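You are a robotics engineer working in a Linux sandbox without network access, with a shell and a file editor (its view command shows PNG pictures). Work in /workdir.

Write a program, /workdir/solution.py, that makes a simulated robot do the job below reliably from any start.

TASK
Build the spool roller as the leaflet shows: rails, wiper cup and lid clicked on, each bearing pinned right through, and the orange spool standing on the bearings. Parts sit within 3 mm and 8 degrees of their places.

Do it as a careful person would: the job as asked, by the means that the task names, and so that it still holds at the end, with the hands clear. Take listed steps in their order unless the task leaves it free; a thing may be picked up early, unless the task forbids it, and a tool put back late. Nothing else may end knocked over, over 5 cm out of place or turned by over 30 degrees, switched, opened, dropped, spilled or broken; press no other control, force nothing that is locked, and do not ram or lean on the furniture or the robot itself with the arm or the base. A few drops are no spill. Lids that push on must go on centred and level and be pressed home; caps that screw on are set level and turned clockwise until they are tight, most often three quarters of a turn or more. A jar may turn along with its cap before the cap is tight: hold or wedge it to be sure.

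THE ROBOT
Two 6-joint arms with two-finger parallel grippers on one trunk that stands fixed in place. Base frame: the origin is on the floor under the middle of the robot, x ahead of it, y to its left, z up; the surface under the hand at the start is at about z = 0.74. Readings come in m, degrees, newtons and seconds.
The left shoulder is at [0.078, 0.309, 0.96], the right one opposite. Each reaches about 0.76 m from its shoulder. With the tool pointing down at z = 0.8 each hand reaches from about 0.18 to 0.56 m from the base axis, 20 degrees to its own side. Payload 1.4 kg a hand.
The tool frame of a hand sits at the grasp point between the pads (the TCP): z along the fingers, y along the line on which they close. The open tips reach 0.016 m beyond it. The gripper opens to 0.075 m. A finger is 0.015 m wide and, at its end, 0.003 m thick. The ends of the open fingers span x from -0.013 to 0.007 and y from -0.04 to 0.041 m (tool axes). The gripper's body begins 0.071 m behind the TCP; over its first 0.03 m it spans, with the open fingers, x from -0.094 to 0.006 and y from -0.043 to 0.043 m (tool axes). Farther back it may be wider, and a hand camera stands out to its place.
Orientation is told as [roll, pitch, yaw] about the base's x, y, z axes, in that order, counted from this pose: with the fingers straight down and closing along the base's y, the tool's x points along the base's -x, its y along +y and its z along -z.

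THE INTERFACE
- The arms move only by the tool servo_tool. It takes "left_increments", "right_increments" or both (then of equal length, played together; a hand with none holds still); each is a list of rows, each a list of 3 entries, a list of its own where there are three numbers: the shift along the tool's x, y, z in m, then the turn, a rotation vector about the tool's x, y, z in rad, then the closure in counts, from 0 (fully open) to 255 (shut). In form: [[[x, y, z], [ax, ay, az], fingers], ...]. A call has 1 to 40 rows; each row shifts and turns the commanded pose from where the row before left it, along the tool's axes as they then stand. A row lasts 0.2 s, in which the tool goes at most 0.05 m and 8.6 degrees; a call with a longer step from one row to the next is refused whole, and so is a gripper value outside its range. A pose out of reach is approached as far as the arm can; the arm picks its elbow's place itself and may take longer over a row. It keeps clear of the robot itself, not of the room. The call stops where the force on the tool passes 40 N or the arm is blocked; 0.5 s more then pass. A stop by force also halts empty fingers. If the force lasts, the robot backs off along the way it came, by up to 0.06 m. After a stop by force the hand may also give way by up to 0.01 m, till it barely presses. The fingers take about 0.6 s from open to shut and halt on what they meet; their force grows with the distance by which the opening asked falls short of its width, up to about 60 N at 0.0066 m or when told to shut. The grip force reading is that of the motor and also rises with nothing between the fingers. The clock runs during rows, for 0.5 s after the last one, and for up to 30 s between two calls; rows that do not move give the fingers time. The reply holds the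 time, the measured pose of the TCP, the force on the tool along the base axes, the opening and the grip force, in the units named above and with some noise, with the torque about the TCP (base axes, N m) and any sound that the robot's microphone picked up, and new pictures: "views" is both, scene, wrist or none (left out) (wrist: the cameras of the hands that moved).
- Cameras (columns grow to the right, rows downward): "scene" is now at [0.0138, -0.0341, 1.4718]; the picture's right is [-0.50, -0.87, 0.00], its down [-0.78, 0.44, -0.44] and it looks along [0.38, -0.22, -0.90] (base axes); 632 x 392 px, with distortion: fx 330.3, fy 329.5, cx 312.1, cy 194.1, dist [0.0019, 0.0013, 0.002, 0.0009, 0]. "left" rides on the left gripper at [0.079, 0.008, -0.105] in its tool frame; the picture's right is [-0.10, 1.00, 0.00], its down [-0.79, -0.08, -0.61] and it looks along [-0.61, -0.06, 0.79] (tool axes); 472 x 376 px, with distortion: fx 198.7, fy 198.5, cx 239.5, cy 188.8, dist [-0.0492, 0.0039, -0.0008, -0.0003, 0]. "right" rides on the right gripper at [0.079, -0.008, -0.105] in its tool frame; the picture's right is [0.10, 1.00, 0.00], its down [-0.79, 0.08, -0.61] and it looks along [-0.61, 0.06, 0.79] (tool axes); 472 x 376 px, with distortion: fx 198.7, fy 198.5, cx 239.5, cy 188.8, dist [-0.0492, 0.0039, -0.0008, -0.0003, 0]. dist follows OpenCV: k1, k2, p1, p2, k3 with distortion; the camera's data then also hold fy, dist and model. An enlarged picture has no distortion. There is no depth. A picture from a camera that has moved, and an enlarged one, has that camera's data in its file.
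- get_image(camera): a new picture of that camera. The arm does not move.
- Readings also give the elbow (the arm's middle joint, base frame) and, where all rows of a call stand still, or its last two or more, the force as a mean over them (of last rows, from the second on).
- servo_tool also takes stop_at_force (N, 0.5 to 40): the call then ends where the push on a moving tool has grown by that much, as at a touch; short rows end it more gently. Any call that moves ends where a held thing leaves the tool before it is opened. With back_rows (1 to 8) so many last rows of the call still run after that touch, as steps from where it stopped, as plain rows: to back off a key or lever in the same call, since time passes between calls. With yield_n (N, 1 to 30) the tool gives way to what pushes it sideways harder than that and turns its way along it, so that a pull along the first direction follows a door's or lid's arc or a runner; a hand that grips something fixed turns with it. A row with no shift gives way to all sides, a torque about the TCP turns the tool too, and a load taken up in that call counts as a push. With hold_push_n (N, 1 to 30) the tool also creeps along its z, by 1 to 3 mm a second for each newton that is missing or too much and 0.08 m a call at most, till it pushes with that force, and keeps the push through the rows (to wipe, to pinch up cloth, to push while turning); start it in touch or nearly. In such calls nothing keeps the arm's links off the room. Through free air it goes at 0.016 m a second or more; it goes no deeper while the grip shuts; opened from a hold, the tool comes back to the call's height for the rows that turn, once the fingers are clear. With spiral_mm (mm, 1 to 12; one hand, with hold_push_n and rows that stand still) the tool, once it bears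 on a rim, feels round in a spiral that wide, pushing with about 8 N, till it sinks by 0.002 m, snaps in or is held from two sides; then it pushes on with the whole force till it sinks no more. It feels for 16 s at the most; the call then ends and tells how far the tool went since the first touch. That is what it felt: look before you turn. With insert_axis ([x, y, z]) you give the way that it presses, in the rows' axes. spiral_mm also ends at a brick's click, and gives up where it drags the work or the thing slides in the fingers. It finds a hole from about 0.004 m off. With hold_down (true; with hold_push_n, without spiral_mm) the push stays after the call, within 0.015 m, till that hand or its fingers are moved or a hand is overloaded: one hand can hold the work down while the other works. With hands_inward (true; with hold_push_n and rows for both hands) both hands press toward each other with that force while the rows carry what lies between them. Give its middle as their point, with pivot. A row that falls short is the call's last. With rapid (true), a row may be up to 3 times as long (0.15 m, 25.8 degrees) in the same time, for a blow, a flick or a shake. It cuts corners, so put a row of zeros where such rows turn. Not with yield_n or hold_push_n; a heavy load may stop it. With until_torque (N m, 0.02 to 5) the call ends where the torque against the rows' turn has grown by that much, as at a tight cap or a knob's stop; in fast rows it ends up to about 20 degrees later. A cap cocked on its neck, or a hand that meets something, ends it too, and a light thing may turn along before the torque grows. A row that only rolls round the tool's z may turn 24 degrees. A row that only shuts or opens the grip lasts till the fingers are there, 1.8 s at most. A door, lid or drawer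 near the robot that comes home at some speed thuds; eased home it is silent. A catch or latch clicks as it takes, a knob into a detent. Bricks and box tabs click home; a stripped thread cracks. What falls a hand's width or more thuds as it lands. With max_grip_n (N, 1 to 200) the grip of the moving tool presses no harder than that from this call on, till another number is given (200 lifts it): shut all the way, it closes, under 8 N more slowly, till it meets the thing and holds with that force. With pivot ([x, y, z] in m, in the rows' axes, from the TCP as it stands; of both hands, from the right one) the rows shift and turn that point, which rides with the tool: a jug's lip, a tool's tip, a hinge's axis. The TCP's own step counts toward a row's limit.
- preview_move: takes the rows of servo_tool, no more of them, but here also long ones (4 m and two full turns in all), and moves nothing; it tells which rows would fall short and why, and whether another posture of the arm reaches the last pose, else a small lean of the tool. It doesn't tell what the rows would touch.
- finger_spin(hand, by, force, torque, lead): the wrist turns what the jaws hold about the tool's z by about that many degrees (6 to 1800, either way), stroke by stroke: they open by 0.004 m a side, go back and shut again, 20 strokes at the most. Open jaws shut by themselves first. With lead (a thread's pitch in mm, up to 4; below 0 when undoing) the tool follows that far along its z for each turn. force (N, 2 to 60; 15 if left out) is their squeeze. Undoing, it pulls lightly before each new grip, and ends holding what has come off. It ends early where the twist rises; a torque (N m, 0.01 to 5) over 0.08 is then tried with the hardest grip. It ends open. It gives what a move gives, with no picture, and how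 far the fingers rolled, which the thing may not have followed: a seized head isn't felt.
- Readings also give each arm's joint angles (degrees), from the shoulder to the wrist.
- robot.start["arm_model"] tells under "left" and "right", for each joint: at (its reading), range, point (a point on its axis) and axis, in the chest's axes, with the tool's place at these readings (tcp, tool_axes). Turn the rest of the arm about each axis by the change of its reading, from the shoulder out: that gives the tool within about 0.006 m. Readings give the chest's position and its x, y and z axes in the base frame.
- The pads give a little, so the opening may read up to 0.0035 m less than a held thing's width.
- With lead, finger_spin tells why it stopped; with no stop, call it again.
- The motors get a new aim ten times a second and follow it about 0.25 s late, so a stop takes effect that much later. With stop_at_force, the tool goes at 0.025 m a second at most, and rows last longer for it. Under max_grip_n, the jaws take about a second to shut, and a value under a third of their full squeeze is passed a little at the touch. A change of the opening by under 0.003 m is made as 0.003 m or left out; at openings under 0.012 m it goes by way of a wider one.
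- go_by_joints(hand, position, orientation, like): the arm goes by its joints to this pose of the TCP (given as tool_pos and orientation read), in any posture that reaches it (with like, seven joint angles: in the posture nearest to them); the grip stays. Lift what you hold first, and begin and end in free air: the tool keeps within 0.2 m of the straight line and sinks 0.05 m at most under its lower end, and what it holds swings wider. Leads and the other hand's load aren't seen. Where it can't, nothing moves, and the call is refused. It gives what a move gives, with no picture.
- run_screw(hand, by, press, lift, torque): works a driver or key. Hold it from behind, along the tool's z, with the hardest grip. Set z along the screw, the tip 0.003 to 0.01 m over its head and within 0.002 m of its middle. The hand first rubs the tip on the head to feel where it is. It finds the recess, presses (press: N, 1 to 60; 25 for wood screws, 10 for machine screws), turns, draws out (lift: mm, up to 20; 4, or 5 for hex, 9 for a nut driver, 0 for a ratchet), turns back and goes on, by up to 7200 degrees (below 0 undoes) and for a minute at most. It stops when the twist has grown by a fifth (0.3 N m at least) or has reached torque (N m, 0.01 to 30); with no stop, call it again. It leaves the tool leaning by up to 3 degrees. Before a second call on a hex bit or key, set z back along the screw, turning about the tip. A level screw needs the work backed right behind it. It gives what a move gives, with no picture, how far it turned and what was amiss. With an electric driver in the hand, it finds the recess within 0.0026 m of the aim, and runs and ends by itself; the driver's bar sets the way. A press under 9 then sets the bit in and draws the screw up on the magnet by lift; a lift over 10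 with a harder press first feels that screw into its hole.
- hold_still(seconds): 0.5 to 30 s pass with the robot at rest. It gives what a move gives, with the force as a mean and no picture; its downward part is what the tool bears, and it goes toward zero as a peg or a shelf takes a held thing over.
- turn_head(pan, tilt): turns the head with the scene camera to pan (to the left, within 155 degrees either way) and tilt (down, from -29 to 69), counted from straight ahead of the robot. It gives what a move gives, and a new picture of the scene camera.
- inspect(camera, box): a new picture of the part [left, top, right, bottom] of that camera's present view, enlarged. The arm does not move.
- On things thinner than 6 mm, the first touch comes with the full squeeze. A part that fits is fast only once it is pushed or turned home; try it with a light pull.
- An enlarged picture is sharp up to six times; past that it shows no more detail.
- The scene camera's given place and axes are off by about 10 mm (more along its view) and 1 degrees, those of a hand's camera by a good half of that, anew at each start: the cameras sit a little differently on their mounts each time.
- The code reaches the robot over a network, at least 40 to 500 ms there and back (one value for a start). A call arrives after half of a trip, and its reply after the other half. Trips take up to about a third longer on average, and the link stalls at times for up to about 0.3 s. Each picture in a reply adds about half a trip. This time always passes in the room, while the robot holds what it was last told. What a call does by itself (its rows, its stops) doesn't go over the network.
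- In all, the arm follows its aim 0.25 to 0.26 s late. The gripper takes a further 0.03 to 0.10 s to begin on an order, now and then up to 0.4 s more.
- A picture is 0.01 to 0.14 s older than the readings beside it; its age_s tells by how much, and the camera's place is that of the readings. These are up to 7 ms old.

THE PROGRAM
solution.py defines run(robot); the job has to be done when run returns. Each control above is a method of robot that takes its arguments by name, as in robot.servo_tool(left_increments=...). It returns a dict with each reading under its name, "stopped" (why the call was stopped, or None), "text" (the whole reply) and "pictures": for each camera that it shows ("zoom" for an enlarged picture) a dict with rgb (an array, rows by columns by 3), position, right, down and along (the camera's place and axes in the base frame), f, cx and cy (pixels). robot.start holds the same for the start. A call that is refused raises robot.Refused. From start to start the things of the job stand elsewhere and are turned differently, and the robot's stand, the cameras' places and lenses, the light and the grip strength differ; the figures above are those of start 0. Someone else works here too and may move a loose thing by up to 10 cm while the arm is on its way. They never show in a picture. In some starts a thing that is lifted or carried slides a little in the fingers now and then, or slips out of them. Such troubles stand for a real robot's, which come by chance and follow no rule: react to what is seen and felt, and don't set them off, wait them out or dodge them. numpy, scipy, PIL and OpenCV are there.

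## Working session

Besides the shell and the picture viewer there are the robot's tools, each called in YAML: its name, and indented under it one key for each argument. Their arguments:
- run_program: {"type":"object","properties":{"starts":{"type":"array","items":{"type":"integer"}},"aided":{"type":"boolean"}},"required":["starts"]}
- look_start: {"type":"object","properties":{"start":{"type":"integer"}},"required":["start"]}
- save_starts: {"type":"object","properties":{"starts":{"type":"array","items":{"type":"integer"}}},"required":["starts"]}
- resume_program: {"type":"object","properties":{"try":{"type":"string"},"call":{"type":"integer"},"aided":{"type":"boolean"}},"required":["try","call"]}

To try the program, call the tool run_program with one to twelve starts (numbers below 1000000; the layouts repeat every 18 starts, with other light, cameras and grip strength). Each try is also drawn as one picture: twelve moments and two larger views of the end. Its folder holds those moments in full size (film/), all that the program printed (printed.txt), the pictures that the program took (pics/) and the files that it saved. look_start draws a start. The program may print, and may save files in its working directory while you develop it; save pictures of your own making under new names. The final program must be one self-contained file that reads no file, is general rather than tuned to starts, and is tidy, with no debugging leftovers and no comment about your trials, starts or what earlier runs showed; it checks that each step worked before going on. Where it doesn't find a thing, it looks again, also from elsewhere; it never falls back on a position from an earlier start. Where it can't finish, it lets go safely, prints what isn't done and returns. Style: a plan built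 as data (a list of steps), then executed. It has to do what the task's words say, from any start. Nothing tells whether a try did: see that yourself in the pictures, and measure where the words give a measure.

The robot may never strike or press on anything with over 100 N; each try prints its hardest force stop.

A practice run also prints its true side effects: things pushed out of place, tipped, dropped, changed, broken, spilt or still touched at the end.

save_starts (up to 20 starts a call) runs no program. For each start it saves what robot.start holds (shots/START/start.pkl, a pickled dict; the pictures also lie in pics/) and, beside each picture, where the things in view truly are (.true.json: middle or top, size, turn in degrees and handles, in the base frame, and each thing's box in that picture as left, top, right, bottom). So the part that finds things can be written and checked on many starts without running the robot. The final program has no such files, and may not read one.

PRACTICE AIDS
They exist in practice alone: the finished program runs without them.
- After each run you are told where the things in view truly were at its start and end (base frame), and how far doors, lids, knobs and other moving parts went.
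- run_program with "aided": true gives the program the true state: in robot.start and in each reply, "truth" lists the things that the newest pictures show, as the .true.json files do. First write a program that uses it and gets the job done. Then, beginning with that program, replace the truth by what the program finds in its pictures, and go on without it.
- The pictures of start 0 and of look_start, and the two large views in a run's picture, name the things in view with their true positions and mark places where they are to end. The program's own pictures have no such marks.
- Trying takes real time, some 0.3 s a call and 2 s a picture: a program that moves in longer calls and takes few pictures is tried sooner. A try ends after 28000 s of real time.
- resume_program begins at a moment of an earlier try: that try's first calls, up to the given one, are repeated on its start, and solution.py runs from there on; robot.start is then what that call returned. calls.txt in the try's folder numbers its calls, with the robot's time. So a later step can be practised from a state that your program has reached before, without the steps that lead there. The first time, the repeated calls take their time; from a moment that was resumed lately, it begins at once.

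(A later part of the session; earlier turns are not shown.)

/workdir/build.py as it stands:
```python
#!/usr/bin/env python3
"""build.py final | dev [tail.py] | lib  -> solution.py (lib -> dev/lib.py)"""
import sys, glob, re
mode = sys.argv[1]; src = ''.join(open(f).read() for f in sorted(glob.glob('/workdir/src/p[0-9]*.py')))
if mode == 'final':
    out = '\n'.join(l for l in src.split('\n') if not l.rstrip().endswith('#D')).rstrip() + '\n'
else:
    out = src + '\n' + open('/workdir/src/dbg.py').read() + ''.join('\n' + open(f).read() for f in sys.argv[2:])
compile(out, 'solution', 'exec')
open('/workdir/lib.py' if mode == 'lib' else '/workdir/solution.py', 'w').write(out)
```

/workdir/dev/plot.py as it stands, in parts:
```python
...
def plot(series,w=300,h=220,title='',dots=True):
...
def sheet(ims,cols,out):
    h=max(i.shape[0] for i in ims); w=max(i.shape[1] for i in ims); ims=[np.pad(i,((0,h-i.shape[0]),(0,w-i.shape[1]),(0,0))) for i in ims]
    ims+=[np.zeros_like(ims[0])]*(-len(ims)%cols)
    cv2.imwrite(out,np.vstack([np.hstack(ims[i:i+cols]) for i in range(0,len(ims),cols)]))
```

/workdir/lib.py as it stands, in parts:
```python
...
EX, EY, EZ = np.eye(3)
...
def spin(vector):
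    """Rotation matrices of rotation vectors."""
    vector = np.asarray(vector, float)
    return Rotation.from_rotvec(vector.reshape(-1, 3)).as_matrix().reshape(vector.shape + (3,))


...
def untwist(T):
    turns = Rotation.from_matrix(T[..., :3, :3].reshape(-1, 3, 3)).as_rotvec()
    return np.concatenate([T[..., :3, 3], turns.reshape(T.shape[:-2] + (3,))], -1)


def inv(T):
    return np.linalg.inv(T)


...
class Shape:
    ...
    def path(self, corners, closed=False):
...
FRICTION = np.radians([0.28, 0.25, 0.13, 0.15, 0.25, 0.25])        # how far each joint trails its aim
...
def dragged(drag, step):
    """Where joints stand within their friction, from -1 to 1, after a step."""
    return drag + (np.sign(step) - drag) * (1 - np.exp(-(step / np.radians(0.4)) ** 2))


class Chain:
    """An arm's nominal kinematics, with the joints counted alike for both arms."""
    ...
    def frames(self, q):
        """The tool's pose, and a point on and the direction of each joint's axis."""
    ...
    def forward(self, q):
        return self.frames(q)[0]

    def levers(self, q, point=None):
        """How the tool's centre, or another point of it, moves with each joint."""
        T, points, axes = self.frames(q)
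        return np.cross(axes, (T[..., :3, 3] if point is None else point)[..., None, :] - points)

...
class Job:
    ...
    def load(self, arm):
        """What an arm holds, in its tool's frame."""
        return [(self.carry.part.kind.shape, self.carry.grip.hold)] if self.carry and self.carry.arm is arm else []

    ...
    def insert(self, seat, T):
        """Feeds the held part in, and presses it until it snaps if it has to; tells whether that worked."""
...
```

View /tmp/m.png

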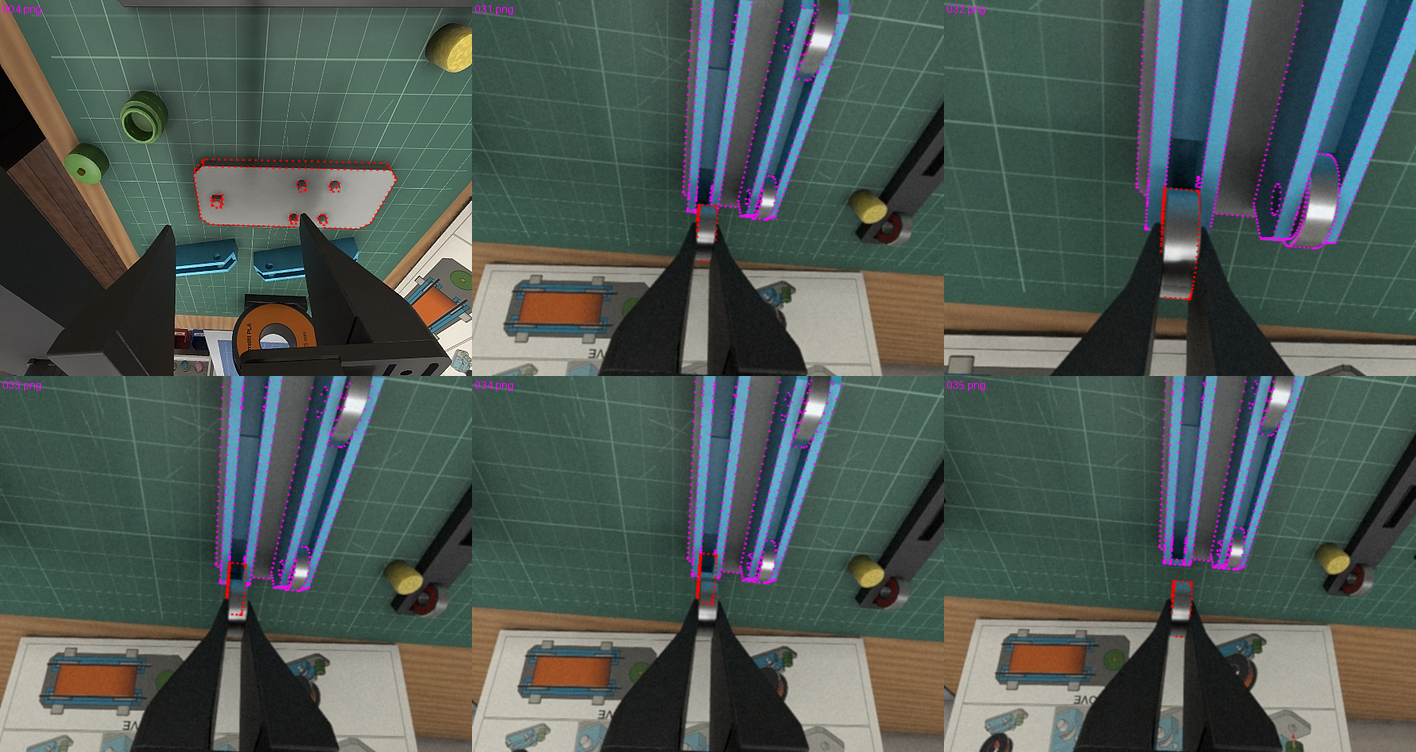

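```bash
cd /workdir && grep -n "pop\|TROUBLE\|thud\|!! " runs/028_start207/log.txt | cut -c1-200 | head -40; grep -n "pop\|thud\|!! " runs/028_start209/log.txt | cut -c1-260 | head
```

```text
197:   !! 128.6 None ['heard: snap']
246:   !! 187.8 None ['heard: snap']
249:   !! 192.0 None ['heard: pop']
575:TROUBLE near left pin the pin does not go home
774:   !! 644.1 None ['heard: pop']
776:   !! 645.1 None ['heard: snap']
784:   !! 661.3 None ['heard: pop']
786:  insert near left pin True left 14.0 popsnappop
787:   !! 662.7 None ['heard: snap']
803:  pinched near left pin gap 32.3 popsnappopsnap
813:TROUBLE far right pin no pin is to be seen
1028:TROUBLE far right pin the arm was stopped
1163:TROUBLE far right pin no pin is to be seen
1298:TROUBLE far right pin no pin is to be seen
1433:TROUBLE far right pin no pin is to be seen
1583:TROUBLE far right pin the pin is not where it was
1722:TROUBLE far right pin no pin is to be seen
189:   !! 119.8 None ['heard: snap']
258:   !! 175.3 None ['heard: snap']
967:   !! 640.9 None ["right hand out of reach, approached as far as the arm can: row 19 (row 19: the arm would meet the robot's body; short by 0.006 m and 3.0 degrees)"]
969:   !! 642.5 None ["right hand out of reach, approached as far as the arm can: row 1 (row 1: the arm would meet the robot's body; short by 0.007 m and 4.0 degrees)"]
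```

```bash
cd /workdir && grep -v "^   mat\|^   bold\|^   learn\|^     \|  found" runs/028_start207/log.txt | awk '/insert left rail|== right rail/{p=1} p' | sed -n 1,48p | cut -c1-170
```

```text
  insert left rail True left 2.6 snap
  view 13 left left rail t 132.8 call 61
   fit match 0.94 n 237 surprise 0.2 [-0.16  1.19 -0.    0.   -0.    0.49]
   fit match 0.91 n 363 surprise 0.0 [ 0.01 -0.02 -0.01 -0.01  0.01 -0.01]
  seated? left rail match 0.91 [ 0.01 -0.02 -0.01]
== right rail t 132.8 call 61
  plan right cost 2.0 [ 432.53 -123.06  757.75] stop None
   way rise (0, 0) spare 5.3 33
   way rise (40, 120) spare 1.5 52
  view 14 right right rail t 156.8 call 66
   fit match 0.92 n 332 surprise 0.1 [-0.02  0.05  0.    0.04 -0.09 -0.16]
   settle [ 1.36 -1.22 -0.43]
   settle [-0.11 -1.98 -0.89]
   settle [-0.85  2.54  1.82]
   settle [0.21 0.44 0.91]
   settle [ 0.6   1.15 -0.06]
  gripped gap 19.8 tilt 17
   way rise (0, 0) spare 0.9 19
  view 15 right right rail t 172.3 call 77
   fit match 0.84 n 327 surprise 5.1 [ 1.53 -0.27 -1.91  0.43 -0.02 -0.57]
   fit match 0.93 n 417 surprise 0.0 [-0.02  0.16  0.   -0.   -0.    0.06]
   settle [-0.42  1.51  0.68]
   settle [-0.45  1.81 -0.73]
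  view 16 right right rail t 176.1 call 81
   fit match 0.90 n 488 surprise 0.2 [-0.1   0.04  0.02  0.14 -0.17  0.05]
   fit match 0.95 n 518 surprise 1.1 [ 0.17 -0.12  0.67 -0.   -0.1  -0.11]
   feed left 11.6 [-0.51  1.67  0.  ] lag 0.0 rot [ 0.05 -0.13 -0.05]
   feed left 9.7 [-0.98 -0.64 -0.  ] lag 0.0 rot [-0.1   0.06 -0.03]
   feed left 9.2 [-0.96 -0.94 -0.  ] lag 0.0 rot [-0.19  0.06 -0.15]
   feed left 8.3 [-0.38 -0.16  0.  ] lag 1.6 rot [-0.1   0.06 -0.03]
   feed left 5.0 [-0.42 -0.19  0.  ] lag 0.7 rot [ 0.05  0.65 -0.11]
   feed left 1.1 [ 0.12 -0.06 -0.  ] lag 0.0 rot [ 0.23  0.43 -0.05]
   press 5 [-0.37 -0.75 -0.52] [0.1, 0.8, 6.3]
   press 8 [-1.22 -0.82 -1.  ] [-3.8, -3.2, 6.9]
   press 11 [-1.57 -0.5  -1.29] [4.7, 4.5, 10.3]
   !! 187.8 None ['heard: snap']
   press 14 [-1.73 -1.24 -2.89] [3.8, 3.4, 14.3]
  insert right rail True left 1.1 snap
   !! 192.0 None ['heard: pop']
  view 17 right right rail t 192.0 call 94
   fit match 0.92 n 515 surprise 0.2 [-0.12 -0.91  0.   -0.   -0.   -0.54]
   fit match 0.80 n 425 surprise 0.3 [ 0.01  0.14  1.08 -0.03 -0.01  0.06]
  seated? right rail match 0.80 [0.01 0.14 1.08]
== far left bearing t 192.0 call 94
  plan left cost 0.2 [406.23 186.88 758.  ] stop None
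   way rise (70, 70) spare 10.0 53
   way rise (0, 0) spare 10.0 26
  view 18 left far left bearing t 213.5 call 99
```

```bash
cd /workdir && grep -v "^   mat\|^   bold\|^   learn\|^     \|  found\|   feed" runs/028_start207/log.txt | awk '/insert .* pin/{p=1} /TROUBLE|seated/{if(p)print; p=0} p' | cut -c1-170
```

```text
  insert far left pin True left 14.0 
   way rise (0, 0) spare 1.5 16
  view 37 left far left pin t 412.5 call 222
   fit match 0.61 n 1094 surprise 0.0 [ 0.25  0.32  0.   -0.    0.    0.18]
   settle [1.14 0.48 1.31]
   settle [-0.23  1.08 -1.56]
   settle [ 1.42  0.19 -0.27]
   pinch 14 gap 47.5 [-0.94 -0.25 -2.79]
   pinch 10 gap 41.4 [-0.62 -3.25  0.42]
   pinch 6 gap 38.8 [-0.41 -3.9   0.4 ]
   pinch 2 gap 33.4 [-0.45 -6.54  0.54]
   pinch 0 gap 32.7 [-0.49 -6.61  0.9 ]
  pinched far left pin gap 32.7 
  view 38 left far left pin t 427.4 call 234
   fit match 0.56 n 1204 surprise 0.3 [-0.02  1.37  0.   -0.    0.    0.59]
   fit match 0.85 n 69 surprise 0.2 [-0.13  0.51 -0.19 -0.31 -0.   -0.66]
  seated? far left pin match 0.85 [-0.13  0.51 -0.19]
  insert near left pin True left 11.9 
   way rise (0, 0) spare 1.4 16
  view 42 left near left pin t 482.4 call 269
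   fit match 0.70 n 1169 surprise 0.0 [ 0.15 -0.03  0.    0.   -0.   -0.03]
   settle [2.35 1.35 2.97]
   settle [-0.41 -0.37  0.85]
   pinch 12 gap 45.6 [-0.12 -0.2  -1.32]
   pinch 8 gap 39.9 [-0.32 -3.16 -0.67]
   pinch 4 gap 36.9 [-0.2  -4.78 -1.06]
   pinch 0 gap 34.2 [-0.54 -6.04 -0.82]
  pinched near left pin gap 34.2 
   way rise (0, 0) spare 1.5 2
  view 43 left near left pin t 496.5 call 281
   fit match 0.68 n 1214 surprise 0.0 [ 0.    0.44  0.    0.   -0.   -0.15]
   settle [ 0.16  1.36 -0.44]
   pinch 2 gap 34.6 [ 0.31 -0.52 -0.49]
   pinch 0 gap 34.2 [ 0.01 -0.62 -0.79]
  pinched near left pin gap 34.2 
   way rise (0, 0) spare 1.5 1
  view 44 left near left pin t 507.1 call 290
   fit match 0.69 n 1171 surprise 0.0 [ 0.01  0.11 -0.    0.   -0.   -0.09]
   settle [-0.33  0.42 -0.09]
   pinch 2 gap 34.6 [-0.78 -0.14 -1.34]
   pinch 0 gap 34.2 [-1.02 -1.07 -1.23]
  pinched near left pin gap 34.2 
TROUBLE near left pin the pin does not go home
  insert near left pin True left 14.0 popsnappop
   !! 662.7 None ['heard: snap']
   way rise (0, 0) spare 1.1 15
  view 59 left near left pin t 669.5 call 379
   fit match 0.66 n 1199 surprise 0.2 [-0.09 -0.72  0.   -0.    0.    0.84]
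   settle [0.1  1.67 1.77]
   settle [-0.83  1.82 -0.47]
   settle [-0.38  1.14 -1.37]
   pinch 14 gap 47.9 [ 0.33 -1.52 -1.21]
   pinch 10 gap 41.8 [-2.26 -3.37 -0.86]
   pinch 6 gap 38.8 [-2.39 -6.21  0.15]
   pinch 2 gap 33.4 [-1.82 -6.87  0.46]
   pinch 0 gap 32.3 [-1.94 -7.45  1.07]
  pinched near left pin gap 32.3 popsnappopsnap
  view 60 left near left pin t 684.6 call 392
   fit match 0.69 n 1243 surprise 0.1 [-0.09  0.52  0.    0.    0.   -0.32]
   fit match 0.95 n 55 surprise 0.2 [-0.34  0.24  0.38 -0.74 -0.01 -0.19]
  seated? near left pin match 0.95 [-0.34  0.24  0.38]
  insert far right pin False left 23.8 
   way rise (0, 0) spare 1.7 1
  view 75 right far right pin t 824.4 call 467
   fit match 0.89 n 56 surprise 0.1 [-0.24 -0.04  0.41 -0.    0.23  0.06]
   fit match 0.64 n 441 surprise 0.0 [ 0.09  0.18 -0.   -0.   -0.    0.09]
   settle [ 3.51 -1.4   4.07]
   settle [-0.39 -1.22 -2.58]
  view 76 right far right pin t 828.5 call 471
   fit match 0.94 n 114 surprise 0.0 [ 0.12  0.03 -0.32 -0.   -0.14 -0.15]
   fit match 0.53 n 370 surprise 3.0 [-0.84 -0.71  1.   -0.02  0.07  0.07]
  insert far right pin True left 10.7 
   way rise (0, 0) spare 1.4 17
  view 77 right far right pin t 849.7 call 485
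   fit match 0.61 n 1006 surprise 0.4 [ 0.27 -1.83  0.    0.   -0.   -0.24]
   settle [-1.13  0.06  2.26]
   settle [-2.77 -1.01 -1.9 ]
   settle [ 0.31 -0.12 -1.07]
   pinch 11 gap 44.8 [-2.27 -1.56 -6.4 ]
   pinch 7 gap 38.8 [-2.25 -0.31 -7.37]
   pinch 3 gap 35.7 [-3.81  2.39 -5.6 ]
   pinch 0 gap 34.6 [-3.84  2.92 -5.09]
  pinched far right pin gap 34.6 
   way rise (0, 0) spare 1.5 3
  view 78 right far right pin t 865.9 call 499
   fit match 0.66 n 1031 surprise 0.0 [ 0.02 -0.17 -0.    0.   -0.   -0.02]
   settle [-4.99 -3.45 -7.07]
   settle [-4.99 -3.45 -7.07]
TROUBLE far right pin the arm was stopped
```

```bash
cd /workdir && find runs -name "moves*.pkl" | xargs ls -la; ls runs/028_start207 | head -20; head -c 1500 runs/028_start207/calls.txt; ls dev
```

```text
-rw-r--r-- 1 agent agent  22276 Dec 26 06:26 runs/014_start14/moves.pkl
-rw-r--r-- 1 agent agent  58621 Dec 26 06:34 runs/015_start14/moves.pkl
-rw-r--r-- 1 agent agent  15376 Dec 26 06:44 runs/016_start14/moves.pkl
-rw-r--r-- 1 agent agent  57751 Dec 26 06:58 runs/017_start14/moves.pkl
-rw-r--r-- 1 agent agent  57754 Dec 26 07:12 runs/018_start14/moves.pkl
-rw-r--r-- 1 agent agent  71339 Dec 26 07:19 runs/019_start14/moves.pkl
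-rw-r--r-- 1 agent agent  56494 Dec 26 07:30 runs/020_start14/moves.pkl
-rw-r--r-- 1 agent agent 100184 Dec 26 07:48 runs/021_start14/moves.pkl
-rw-r--r-- 1 agent agent  58135 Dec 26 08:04 runs/022_start14/moves.pkl
-rw-r--r-- 1 agent agent   6843 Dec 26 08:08 runs/023_start14/moves.pkl
calls.txt
film
film.png
log.txt
pics
printed.txt
solution.py
v
1 0.9 s go_by_joints
2 5.8 s servo_tool
3 6.8 s go_by_joints
4 15.6 s servo_tool
5 16.6 s servo_tool
6 17.9 s turn_head
7 18.3 s inspect
8 18.6 s inspect
9 19.0 s inspect
10 19.4 s inspect
11 19.7 s inspect
12 20.1 s inspect
13 30.0 s servo_tool
14 37.7 s servo_tool
15 37.9 s inspect
16 38.5 s inspect
17 41.5 s servo_tool
18 41.7 s inspect
19 45.9 s servo_tool
20 46.1 s inspect
21 54.5 s servo_tool
22 55.6 s servo_tool
23 64.8 s servo_tool
24 66.1 s servo_tool
25 66.3 s inspect
26 66.8 s inspect
27 69.6 s servo_tool
28 69.8 s inspect
29 74.0 s servo_tool
30 74.2 s inspect
31 84.3 s servo_tool
32 88.2 s servo_tool
33 90.6 s servo_tool
34 99.6 s servo_tool
35 99.8 s inspect
36 101.8 s servo_tool
37 102.7 s servo_tool
38 103.7 s servo_tool
39 104.8 s servo_tool
40 105.7 s servo_tool
41 106.7 s servo_tool
42 107.7 s servo_tool
43 109.0 s servo_tool
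44 110.4 s servo_tool
45 116.4 s servo_tool
46 116.7 s inspect
47 118.4 s servo_tool
48 118.6 s inspect
49 119.9 s servo_tool
50 120.9 s servo_tool
51 121.9 s servo_tool
52 122.8 s servo_tool
53 124.0 s servo_tool
54 125.1 s servo_tool
55 126.3 s servo_tool
56 127.4 s servo_tool
57 128.6 s servo_tool
58 129.9 s servo_tool
59 131.3 s servo_tool
60 132.8 s servo_tool
61 133.1 s inspect
62 142.1 s servo_tool
63 143.7 s servo_tool
64 153.7 s servo_tool
65 156.8 s servo_tool
66 157.1 s inspect
67 159.1 s servo_tool
68 160.0 s servo_tool
69 160.9 s servo_tool
70 162.1 s servo_tool
71 163.0 s servo_tool
72 164.0 s servo_tool
73 164.9 s servo_data.py
data1.py
dims.py
eng.py
ex.py
feeds.py
found_0.pkl
found_1.pkl
found_10.pkl
found_11.pkl
found_2.pkl
found_3.pkl
found_4.pkl
found_5.pkl
found_6.pkl
found_7.pkl
found_8.pkl
found_9.pkl
meas.py
mos.py
plot.py
r.py
r_pin.py
t_diag.py
t_diag2.py
t_find.py
t_misc.py
t_plan.py
vis.py
x1.py
```

```bash
cd /workdir && python3 build.py lib && cat dev/plot.py && cat > /tmp/bias.py <<'E'
import sys; sys.path.insert(0,'/workdir'); sys.path.insert(0,'/workdir/dev')
import os; os.chdir('/tmp')
from lib import *
st=pickle.load(open('/workdir/shots/14/start.pkl','rb'))
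for run in ('022','019'):
    m=pickle.load(open(f'/workdir/runs/{run}_start14/moves.pkl','rb'))
    for side in ('left','right'):
        ch=Chain(st['arm_model'][side],st['chest position'])
        rows=[r for r in m if r[0]==side]
        print(run,side,len(rows))
        last=None
        for k,r in enumerate(rows):
            aim,q=r[1],r[2]
            if last is not None and np.abs(aim-last).max()>0.1:
                W=ch.forward(q)@inv(ch.forward(aim))
                print(k,r[5][:10].ljust(10),'aim-q',np.degrees(aim-q).round(1),'dp',((ch.forward(q)[:3,3]-ch.forward(aim)[:3,3])*1000).round(1),'W rot',np.degrees(untwist(W)[3:]).round(1),'step',np.degrees(aim-last).round(0), 'q',np.degrees(q).round(0))
            last=aim
E
python3 /tmp/bias.py | cut -c1-220 | head -90
```

```text
import numpy as np, cv2
def plot(series,w=300,h=220,title='',dots=True):
    im=np.full((h,w,3),255,np.uint8); allp=np.vstack([np.c_[x,y] for x,y in series]); lo,hi=allp.min(0),allp.max(0); hi=np.maximum(hi,lo+1e-9)
    cols=[(200,0,0),(0,0,220),(0,150,0),(0,140,255),(160,0,160),(90,90,90)]
    f=lambda P:np.c_[35+(P[:,0]-lo[0])/(hi[0]-lo[0])*(w-45),h-20-(P[:,1]-lo[1])/(hi[1]-lo[1])*(h-40)].round().astype(np.int32)
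    if lo[1]<0<hi[1]: cv2.polylines(im,[f(np.array([[lo[0],0],[hi[0],0]]))],False,(200,200,200))
    for k,(x,y) in enumerate(series):
        P=f(np.c_[x,y]); cv2.polylines(im,[P],False,cols[k%6],1,cv2.LINE_AA)
        if dots:
            for p in P: cv2.circle(im,tuple(p),1,cols[k%6],-1)
    for t,p in (('%.3g'%hi[1],(0,24)),('%.3g'%lo[1],(0,h-20)),('%.3g'%lo[0],(35,h-5)),('%.3g'%hi[0],(w-40,h-5)),(title,(50,12))): cv2.putText(im,t,p,0,0.38,(0,0,0))
    return im
def sheet(ims,cols,out):
    h=max(i.shape[0] for i in ims); w=max(i.shape[1] for i in ims); ims=[np.pad(i,((0,h-i.shape[0]),(0,w-i.shape[1]),(0,0))) for i in ims]
    ims+=[np.zeros_like(ims[0])]*(-len(ims)%cols)
    cv2.imwrite(out,np.vstack([np.hstack(ims[i:i+cols]) for i in range(0,len(ims),cols)]))
022 left 199
1            aim-q [ 0.  -0.4  0.1 -0.1  0.3 -0.2] dp [-0.2  0.8 -0.9] W rot [ 0.   0.4 -0.2] step [ 37. -11.  12.  -1.  -0.  37.] q [ 32.   3. 106.  71.  -0.  32.]
2            aim-q [ 0.   0.4 -0.3 -0.3 -0.1 -0. ] dp [-2.5  0.5  1.3] W rot [-0.1  0.2 -0.1] step [-55.  16.  -9. -18.  -1. -35.] q [-24.  19.  98.  54.  -1.  -4.]
3            aim-q [-0.4 -0.1 -0.   0.1  0.2  0.3] dp [ 1.5  2.4 -0.6] W rot [ 0.2 -0.1  0.7] step [-12.  10.  -2.   3.   2.  39.] q [-35.  30.  96.  57.   1.  35.]
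4            aim-q [ 0.3 -0.1 -0.1  0.  -0.2 -0.2] dp [-2.2 -1.7 -1.5] W rot [ 0.   0.3 -0.6] step [  4.  -3.   9. -26. -17. -74.] q [-32.  27. 105.  30. -16. -39.]
5            aim-q [ 0.5 -0.2 -0.5  0.5  0.3  0.4] dp [ 0.1 -1.4 -2.9] W rot [ 0.1  0.4 -0.1] step [ 63. -22.  -0.  42.  17.  70.] q [ 31.   5. 105.  72.   1.  31.]
7 wiper cup  aim-q [-0.3  0.2  0.   0.1 -0.1 -0.2] dp [1.7 0.3 0.7] W rot [-0.2 -0.3  0.1] step [-64.  16.  17. -32.  -0. -29.] q [-33.  20. 121.  40.   1.   2.]
8 wiper cup  aim-q [ 0.4  0.4 -0.2  0.   0.  -0.1] dp [-1.  -1.3  1.4] W rot [-0.1 -0.2 -0.5] step [ 1.  6.  3. -9. -0. -4.] q [-32.  26. 124.  31.   1.  -2.]
17 wiper cup  aim-q [ 0.2  0.7 -0.  -0.1  0.1  0.1] dp [-1.5 -0.8  3.5] W rot [ 0.  -0.5 -0.1] step [ 25. -18.  -4. -15.  78.  55.] q [ -7.   5. 120.  19.  78.  52.]
18 wiper cup  aim-q [-0.4  0.6 -0.9  0.5 -0.2 -0.2] dp [-1.3  2.2  0.1] W rot [-0.3 -0.1  0.2] step [-26.  19.   4.  14. -78. -50.] q [-33.  25. 125.  32.   1.   2.]
21 wiper cup  aim-q [-0.3 -0.2 -1.   0.8 -0.1 -0. ] dp [-3.   3.3 -3.9] W rot [0.1 0.4 0.3] step [-0. -7. -2.  8. -0. -0.] q [-33.  22. 123.  36.   1.   2.]
22 wiper cup  aim-q [ 0.  -0.2 -0.2  0.2 -0.1  0.1] dp [-0.  -0.4 -1.7] W rot [-0.2  0.2  0.1] step [ 65. -18. -17.  36.  -0.  29.] q [ 31.   4. 105.  72.   1.  31.]
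24 wiper lid  aim-q [-0.4  0.3 -0.4 -0.1  0.2  0. ] dp [-0.5  3.2 -0.7] W rot [0.3 0.1 0.5] step [-44.  -0.   4. -22.  53.  38.] q [-12.   4. 110.  50.  54.  69.]
25 wiper lid  aim-q [-0.1  0.  -0.7  0.8 -0.3 -0.6] dp [ 0.1 -0.1 -3.3] W rot [-0.2 -0.2 -0.5] step [ 44.   0.  -4.  22. -54. -38.] q [ 32.   4. 105.  72.   1.  31.]
27 wiper cup  aim-q [-0.3  0.7 -0.7  0.3  0.1 -0.3] dp [-0.6  2.7  0.8] W rot [-0.1 -0.3 -0. ] step [-64.  16.  17. -32.   0. -33.] q [-32.  20. 122.  40.   1.  -2.]
28 wiper cup  aim-q [-0.4  0.5  0.1 -0.3  0.1 -0.4] dp [2.6 1.5 2.7] W rot [-0.1 -0.4  0. ] step [-0.  7.  2. -9.  0. -0.] q [-32.  26. 123.  32.   1.  -2.]
36 wiper cup  aim-q [-0.2  1.1 -1.4  0.6 -0.1  0.2] dp [-1.3  2.8  2.3] W rot [-0.3 -0.2  0.4] step [ -8.  22. -43.  21.  -0.   2.] q [-40.  46.  81.  54.   1.  -0.]
51 wiper cup  aim-q [ 0.   0.6 -0.2 -0.3 -0.2 -0.1] dp [-0.9 -0.1  3.2] W rot [-0.2  0.  -0.1] step [ 0. -6. -2.  6.  0.  0.] q [-40.  49.  82.  51.   1.  -0.]
55 left rail  aim-q [ 0.2  1.1 -1.6  0.7 -0.2 -0.1] dp [-3.  -0.8  2.1] W rot [-0.2  0.  -0.4] step [  0.  19. -40.  14.  -7. -46.] q [-40.  64.  42.  69.  -6. -46.]
56 left rail  aim-q [ 0.4  1.6 -2.3  1.3  0.3  0.1] dp [-2.7 -1.8  3.2] W rot [-0.1 -0.6 -0.3] step [ 1.  4.  2. -6.  1.  1.] q [-39.  67.  44.  62.  -6. -45.]
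63 left rail  aim-q [ 0.5  0.9 -1.7  0.6  0.2  0.2] dp [-5.5 -0.7 -0.4] W rot [ 0.3  0.  -0.3] step [  9. -19.  33. -17.   2.  15.] q [-30.  51.  71.  51.  -4. -30.]
83 right rail aim-q [ 0.1 -0.4  0.2  0.2  0.2  0.1] dp [ 1.8  1.1 -1. ] W rot [ 0.2  0.1 -0.1] step [ 62. -46.  35.  20.   5.  61.] q [ 31.   5. 105.  72.   1.  31.]
85 far left b aim-q [-0.7  1.3 -1.3  0.1 -0.2 -0.8] dp [-3.1  5.8  3.3] W rot [-0.2 -0.  -0. ] step [-47.  32. -14. -19.   0. -47.] q [-15.  35.  93.  53.   1. -15.]
86 far left b aim-q [-0.7  1.1 -0.9  0.2 -0.2  0. ] dp [-0.6  3.9  3.9] W rot [-0.3 -0.3  0.7] step [-1.  5.  3. -7. -1.  2.] q [-16.  40.  95.  46.   1. -14.]
93 far left b aim-q [-0.3  1.7 -2.7  1.  -0.2 -0.2] dp [-2.3  3.1  2.9] W rot [-0.2  0.   0. ] step [-12.  22. -51.  20.  -5. -14.] q [-28.  60.  46.  67.  -4. -27.]
113 far right  aim-q [ 0.3  0.  -0.2  0.   0.3 -0.1] dp [-1.5 -0.2 -0.6] W rot [ 0.3  0.1 -0.4] step [  9. -35.  62. -18.   4.   9.] q [-19.  24. 111.  47.   1. -18.]
114 far right  aim-q [ 0.1  0.8 -0.3 -0.1  0.  -0.1] dp [-0.3 -0.5  3.2] W rot [-0.1 -0.4 -0.3] step [ 0.  6.  3. -8. -0.  1.] q [-19.  29. 114.  38.   1. -18.]
122 far right  aim-q [-0.7  5.  -4.8  0.8 -0.4 -0.6] dp [-3.3  8.8 21. ] W rot [-0.7 -0.7  0. ] step [-14.  33. -70.  24.  -8. -14.] q [-32.  57.  47.  64.  -7. -31.]
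127 far right  aim-q [-0.2  0.2 -1.7  0.8  0.2 -0.1] dp [-2.   4.5 -6. ] W rot [0.6 0.5 0.2] step [-0. -3.  8. -5.  1.  0.] q [-33.  63.  46.  62.  -7. -32.]
128 far right  aim-q [-0.4  1.8 -2.8  1.4  0.1 -0.1] dp [0.5 4.2 2.9] W rot [-0.1 -0.4  0.2] step [-0.  2. -6.  4. -0. -0.] q [-33.  64.  41.  65.  -7. -32.]
142 near left  aim-q [ 0.1  0.7 -1.9  1.3  0.3 -0.3] dp [-2.9  0.7 -2.8] W rot [ 0.3 -0.2 -0.4] step [ 20. -10.  19.   2.   8.  19.] q [-14.  49.  68.  64.   1. -13.]
143 near left  aim-q [ 0.   1.1 -1.2  0.4  0.1 -0.2] dp [-1.7  0.6  3.6] W rot [-0.  -0.3 -0.2] step [-0.  4.  4. -7. -0.  1.] q [-13.  53.  71.  57.   1. -12.]
152 near left  aim-q [-0.2  0.9 -1.3  0.8 -0.1 -0.4] dp [-0.3  2.   1.3] W rot [-0.3 -0.3 -0.1] step [-17.  -2.  -5.   8.   0. -18.] q [-31.  49.  66.  65.   1. -31.]
173 near right aim-q [ 0.2  1.2 -1.9  0.7 -0.3 -0.1] dp [-3.2 -1.6  2.1] W rot [-0.3  0.  -0.3] step [ 19.  12. -21.   5.  -2.  18.] q [-13.  60.  47.  69.  -0. -12.]
174 near right aim-q [ 0.2  1.7 -1.9  0.9 -0.1 -0.2] dp [-1.3 -1.9  5.5] W rot [-0.2 -0.6 -0.4] step [ 0.  4.  3. -7. -0.  1.] q [-12.  63.  50.  62.  -0. -11.]
180 near right aim-q [-0.3  1.5 -2.3  0.8 -0.2 -0.1] dp [-2.8  4.1  2. ] W rot [-0.2  0.1  0.2] step [-24. -13.  16.  -1.  -2. -24.] q [-36.  50.  64.  63.  -2. -36.]
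198 spool      aim-q [-0.2 -0.4  0.3  0.3  0.3 -0.2] dp [ 1.1  2.8 -0.6] W rot [ 0.4  0.1 -0.1] step [ 67. -46.  41.  10.   3.  67.] q [ 31.   4. 105.  72.   1.  31.]
022 right 83
1            aim-q [-0.3 -0.3  0.5  0.  -0.4  0.1] dp [ 2.  -1.1  0.6] W rot [-0.4  0.1  0.4] step [-12.  -3.   2.   2.  -1. -12.] q [-32.   3. 106.  71.   0. -32.]
2            aim-q [ 0.1  0.4 -0.1 -0.5  0.1 -0. ] dp [-1.4 -1.5  2.5] W rot [ 0.1  0.2 -0.1] step [ 66.  25. -21. -14.   3.  46.] q [34. 27. 86. 58.  2. 14.]
3            aim-q [ 0.3  0.2 -0.2  0.1 -0.2 -0.2] dp [ 1.7 -2.2  0.6] W rot [-0.  -0.2 -0.6] step [ 10.  12.  -6.   4.  -5. -38.] q [ 43.  39.  80.  61.  -3. -24.]
4            aim-q [-0.3 -0.4  0.2 -0.2  0.5  0.3] dp [-3.   2.8 -2. ] W rot [0.  0.6 0.8] step [ -3.  -4.  10. -24.  20.  75.] q [41. 36. 90. 38. 16. 50.]
5            aim-q [-11.8  12.    2.1   5.1  -3.1 -12.5] dp [45.  36.9 60.1] W rot [ -9.5 -16.2  -1.2] step [-73. -31.  15.  33. -20. -80.] q [-21.  -8. 103.  66.   0. -18.]
8 wiper cup  aim-q [ 0.1  0.1 -0.1  0.1 -0.7 -0.7] dp [ 0.4 -2.1 -1. ] W rot [-0.6  0.3 -0.7] step [ 45.  -0.   5. -21. -53. -37.] q [ 12.   4. 110.  49. -56. -67.]
9 wiper cup  aim-q [-0.3  0.2 -0.8  0.4  0.3  0.5] dp [-0.5  2.3 -2.3] W rot [ 0.3 -0.   0.8] step [-45.   0.  -5.  22.  54.  38.] q [-33.   4. 106.  71.  -3. -30.]
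11 wiper lid  aim-q [ 0.3 10.7 -4.3 -0.   0.   0.4] dp [-2.1 -4.  45.3] W rot [ 4.  -4.9  0.1] step [ 72.  30.  -5. -25.   0.  31.] q [ 39.  23. 104.  47.  -2.   1.]
13 wiper lid  aim-q [-0.1  0.6 -0.  -0.3 -0.  -0.1] dp [-0.1  0.6  3.5] W rot [ 0.1 -0.2  0. ] step [-0.  5.  3. -8. -0. -1.] q [ 39.  38. 102.  39.  -3.   1.]
17 wiper lid  aim-q [-0.2 -0.6  0.7 -3.4 -0.6  2. ] dp [-2.2 -0.1 -4.2] W rot [-0.8  1.2  0.1] step [-32. -33.  18. -22. -77. -53.] q [  7.   5. 120.  22. -80. -54.]
18 wiper lid  aim-q [ 0.4  0.4 -0.3  0.1  0.3  0.3] dp [ 0.7 -1.3  1.2] W rot [ 0.4  0.  -0.1] step [ 33.  34. -18.  22.  78.  53.] q [ 39.  37. 102.  40.  -3.   1.]
22 wiper lid  aim-q [ 0.1  0.  -0.8  0.3  0.2  0.4] dp [-2.5 -2.7 -2.5] W rot [-0.1  0.4  0.3] step [ 0. -6. -2.  7.  0.  0.] q [ 39.  35. 102.  43.  -3.   1.]
23 wiper lid  aim-q [-13.3  11.7  -0.8   5.2   0.   -5.5] dp [41.9 49.5 44.1] W rot [ -6.3 -14.5   7.8] step [-72. -31.   5.  27.  -0. -32.] q [-20.  -8. 107.  66.  -3. -25.]
28 right rail aim-q [ 0.2 15.2 -6.7  0.2  0.   0.2] dp [-7.9 -5.  78.4] W rot [ 3.6 -7.9  0. ] step [ 58.  42. -28. -18.   3.  66.] q [25. 30. 85. 52.  0. 36.]
30 right rail aim-q [-0.2  0.3 -0.3 -0.2 -0.1  0. ] dp [-2.6  0.4  1. ] W rot [-0.2  0.2  0.3] step [-1.  5.  1. -6.  0. -0.] q [25. 50. 80. 46.  0. 36.]
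39 right rail aim-q [ 0.2  1.5 -2.6  1.3  0.1  0. ] dp [-0.3 -2.1  1.8] W rot [ 0.2 -0.1 -0.1] step [ 12.  23. -47.  25.   0.   3.] q [36. 70. 35. 71.  0. 38.]
43 right rail aim-q [ 0.4  1.9  1.8 -4.3  1.1  0.6] dp [-3.4 -3.  25.2] W rot [0.5 1.1 0.3] step [ 1. -4.  7. -4.  1.  1.] q [36. 69. 37. 70.  0. 38.]
48 far left b aim-q [-7.3  2.5  7.6 -0.2 -0.5 -7.3] dp [44.3 17.8 41.6] W rot [-4.5 -8.3 -0.1] step [-70. -76.  77.   4.  -4. -70.] q [-26.   1.  99.  71.  -2. -23.]
54 spool      aim-q [ 0.3  0.2 -0.1 -0.2  0.1  0.5] dp [-0.7 -2.5  0.9] W rot [0.1 0.1 0.2] step [ 46.  29. -28.  -5.   1.  46.] q [13. 31. 78. 66. -2. 15.]
55 spool      aim-q [-0.2  0.8 -0.3  0.   0.2  0. ] dp [-1.   1.6  3.8] W rot [ 0.3 -0.4  0.2] step [-2.  1.  7. -8.  0. -2.] q [12. 32. 85. 57. -1. 14.]
64 spool      aim-q [ 0.4  0.9 -1.3  0.5  0.1  0.4] dp [ 0.5 -3.5  1.3] W rot [0.  0.  0.1] step [ 30.  19. -41.  13.  12.  29.] q [42. 51. 43. 72. 11. 43.]
82 spool      aim-q [ 0.2 -0.3 -0.4  0.2 -0.   0. ] dp [ 0.7 -2.  -4.6] W rot [-0.4  0.4 -0.2] step [ 1. -1. -4.  6. -0.  1.] q [43. 51. 44. 73.  9. 44.]Traceback (most recent call last):
  File "/tmp/bias.py", line 9, in <module>
    rows=[r for r in m if r[0]==side]
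                          ^^^^^^^^^^
ValueError: The truth value of an array with more than one element is ambiguous. Use a.any() or a.all()
```

```bash
cd /workdir && cat > /tmp/bias2.py <<'E'
import sys; sys.path.insert(0,'/workdir'); sys.path.insert(0,'/workdir/dev')
import os; os.chdir('/tmp')
from lib import *
st=pickle.load(open('/workdir/shots/14/start.pkl','rb'))
def jac(ch,q,cyl):
    T,p,a=ch.frames(q); J=np.c_[ch.levers(q),a].T
    if cyl:
        R=spin(-q[0]*EZ); J=np.vstack([R@J[:3],R@J[3:]])
    return J
data=[]
for run in ('022','021','020'):
    m=pickle.load(open(f'/workdir/runs/{run}_start14/moves.pkl','rb'))
    if not isinstance(m[0][0],str): print(run,'other format',m[0]); continue
    for side in ('left','right'):
        ch=Chain(st['arm_model'][side],st['chest position'])
        rows=[r for r in m if r[0]==side]
        data.append((run,side,ch,rows))
for run,side,ch,rows in data:
    print(run,side,len(rows))
    drag=np.zeros(6); q=rows[0][2]; out=[]
    for r in rows:
        drag=dragged(drag,r[2]-q); q=r[2]
        out.append(jac(ch,q,True)@(r[1]-q-FRICTION*drag))
    out=np.array(out); out[:,:3]*=1000; out[:,3:]*=57.3
    import plot
    k=np.arange(len(out))
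    im=plot.plot([(k,out[:,i].clip(-12,12)) for i in range(3)],1300,260,f'{run} {side} radial(blue) tang(red) z(green)')
    data[data.index((run,side,ch,rows))]=(run,side,ch,im)
plot.sheet([d[3] for d in data if len(d[3])>0],1,'/tmp/m.png')
E
python3 /tmp/bias2.py 2>&1 | cut -c1-220 | tail
```

```text
022 left 199
022 right 83
021 left 474
021 right 12
020 left 262
020 right 12
```

View /tmp/m.png

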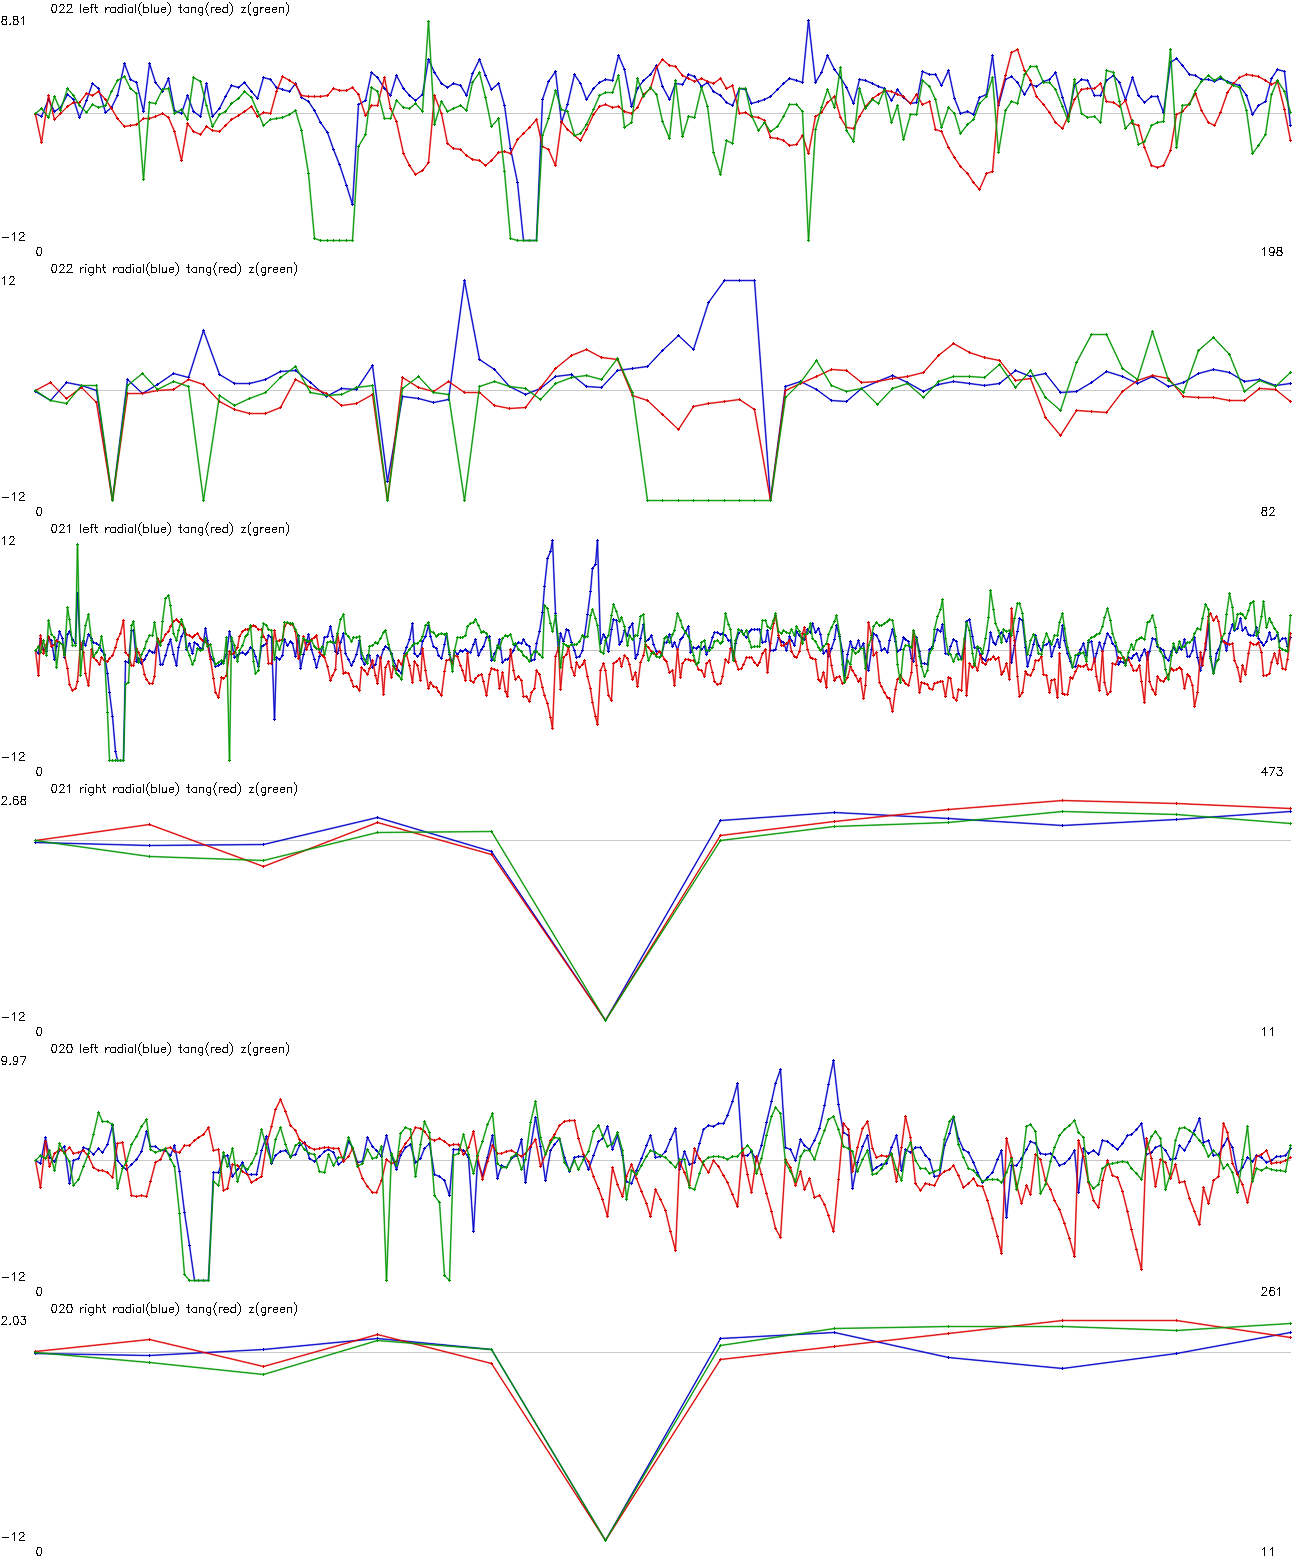

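```bash
cd /workdir && sed -n 955,975p runs/028_start209/log.txt | cut -c1-200; python3 - <<'E'
import pickle
st=pickle.load(open('/workdir/shots/14/start.pkl','rb'))
print(st.keys()); print(st['text'][:1500]); print(st['arm_model']['left'])
E
ls runs/028_start209/film | head -20
```

```text
     pin [407.91 205.64 747.09] stamp 0.52 match 0.25 expl 0.00
   fit match 0.41 n 17 surprise 0.0 [-0.04  0.11  0.   -0.    0.    0.05]
     pin [473.1   85.34 759.  ] stamp 0.41 match 0.41 expl 0.00
   way rise (0, 0) spare 8.5 6
  view 75 right near right bearing t 629.8 call 427
   mat 170 inl 0.91 sd [0.26 0.18 0.2 ] d [ 0.16 -0.24  0.78]
   bold [-5.  -5.   8.  -4.2 -5. ]
   bold [-5.  -5.   6.8 -5.  -5. ]
   learn right local [-0.44  0.89 -1.17 -0.25 -0.2   0.04]
   way rise (0, 0) spare 9.3 22
  plan right cost 0.4 [ 160.02 -352.81  758.  ] stop None
   way rise (0, 0) spare 10.0 25
   !! 640.9 None ["right hand out of reach, approached as far as the arm can: row 19 (row 19: the arm would meet the robot's body; short by 0.006 m and 3.0 degrees)"]
   way rise (0, 0) spare 10.0 7
   !! 642.5 None ["right hand out of reach, approached as far as the arm can: row 1 (row 1: the arm would meet the robot's body; short by 0.007 m and 4.0 degrees)"]
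TROUBLE near right bearing the arm was stopped on its way
== near right bearing t 642.5 call 432
TROUBLE near right bearing it found no way there; nothing moved
== near right bearing t 642.5 call 433
TROUBLE near right bearing it found no way there; nothing moved
== near right bearing t 642.5 call 434
dict_keys(['stopped', 'text', 'time_s', 'left_tool_pos', 'left_orientation', 'left_ft_force', 'left_torque', 'left_finger_gap', 'left_grip_force', 'left_joint angles', 'left_elbow', 'right_tool_pos', 'right_orientation', 'right_ft_force', 'right_torque', 'right_finger_gap', 'right_grip_force', 'right_joint angles', 'right_elbow', 'chest position', 'chest axes', 'head pan, tilt', 'pictures', 'arm_model'])
time_s: 0.0
left_tool_pos: [0.3499, 0.2705, 0.9572]
left_orientation: [-0.2, 0.0, 0.0]
left_ft_force: [-0.4, 0.8, 0.4]
left_torque: [-0.02, -0.01, 0.0]
left_finger_gap: 0.075
left_grip_force: 0.0
left_joint angles: [4.9, 14.0, 0.0, 94.1, 72.0, 89.8, 4.9]
left_elbow: [0.143, 0.2929, 1.2161]
right_tool_pos: [0.2963, -0.4054, 0.9532]
right_orientation: [-0.6, 0.2, -0.2]
right_ft_force: [0.0, -0.1, 0.9]
right_torque: [0.0, -0.02, 0.01]
right_finger_gap: 0.075
right_grip_force: 0.1
right_joint angles: [-20.3, 6.3, 0.0, 104.1, 69.6, 90.6, -20.1]
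right_elbow: [0.106, -0.317, 1.2221]
chest position: [-0.0, 0.0001, 0.96]
chest axes: [[1.0, -0.0004, 0.0], [0.0004, 1.0, 0.0], [0.0, 0.0, 1.0]]
head pan, tilt: [-6.0, 61.4]
{'at': [4.92, 13.95, 0.0, 94.06, 71.98, 89.79, 4.93], 'range': [[-148.0, 173.0], [-88.0, 118.0], [0.0, 0.0], [2.0, 175.0], [-88.0, 88.0], [2.0, 178.0], [-118.0, 118.0]], 'point': [[0.06, 0.3, -0.0409], [0.0799, 0.2983, 0.0], [0.0799, 0.2983, 0.0], [0.1433, 0.2928, 0.2562], [0.394, 0.2712, 0.2375], [0.4333, 0.2678, 0.1635], [0.394, 0.2711, 0.1282]], 'axis': [[0.0, 0.0, -1.0], [0.0858, 0.9963, 0.0], [0.0, 0.0, 0.0], [0.0858, 0.9963, 0.0], [0.0858, 0.9963, 0.0], [0.9963, -0.0858, 0.0], [0.0003, 0.0037, 1.0]], 'slides': [False, False, False, False, False, False, False], 'tcp': [0.3499, 0.2706, -0.0028], 'tool_axes': [[-1.0, -0.0001, 0.0003], [-0.0001, 1.0, -0.0037], [-0.0003, -0.0037, -1.0]]}
00_0s.png
01_29s.png
02_82s.png
03_113s.png
04_144s.png
05_179s.png
06_255s.png
07_324s.png
08_376s.png
09_468s.png
10_572s.png
11_643s.png
```

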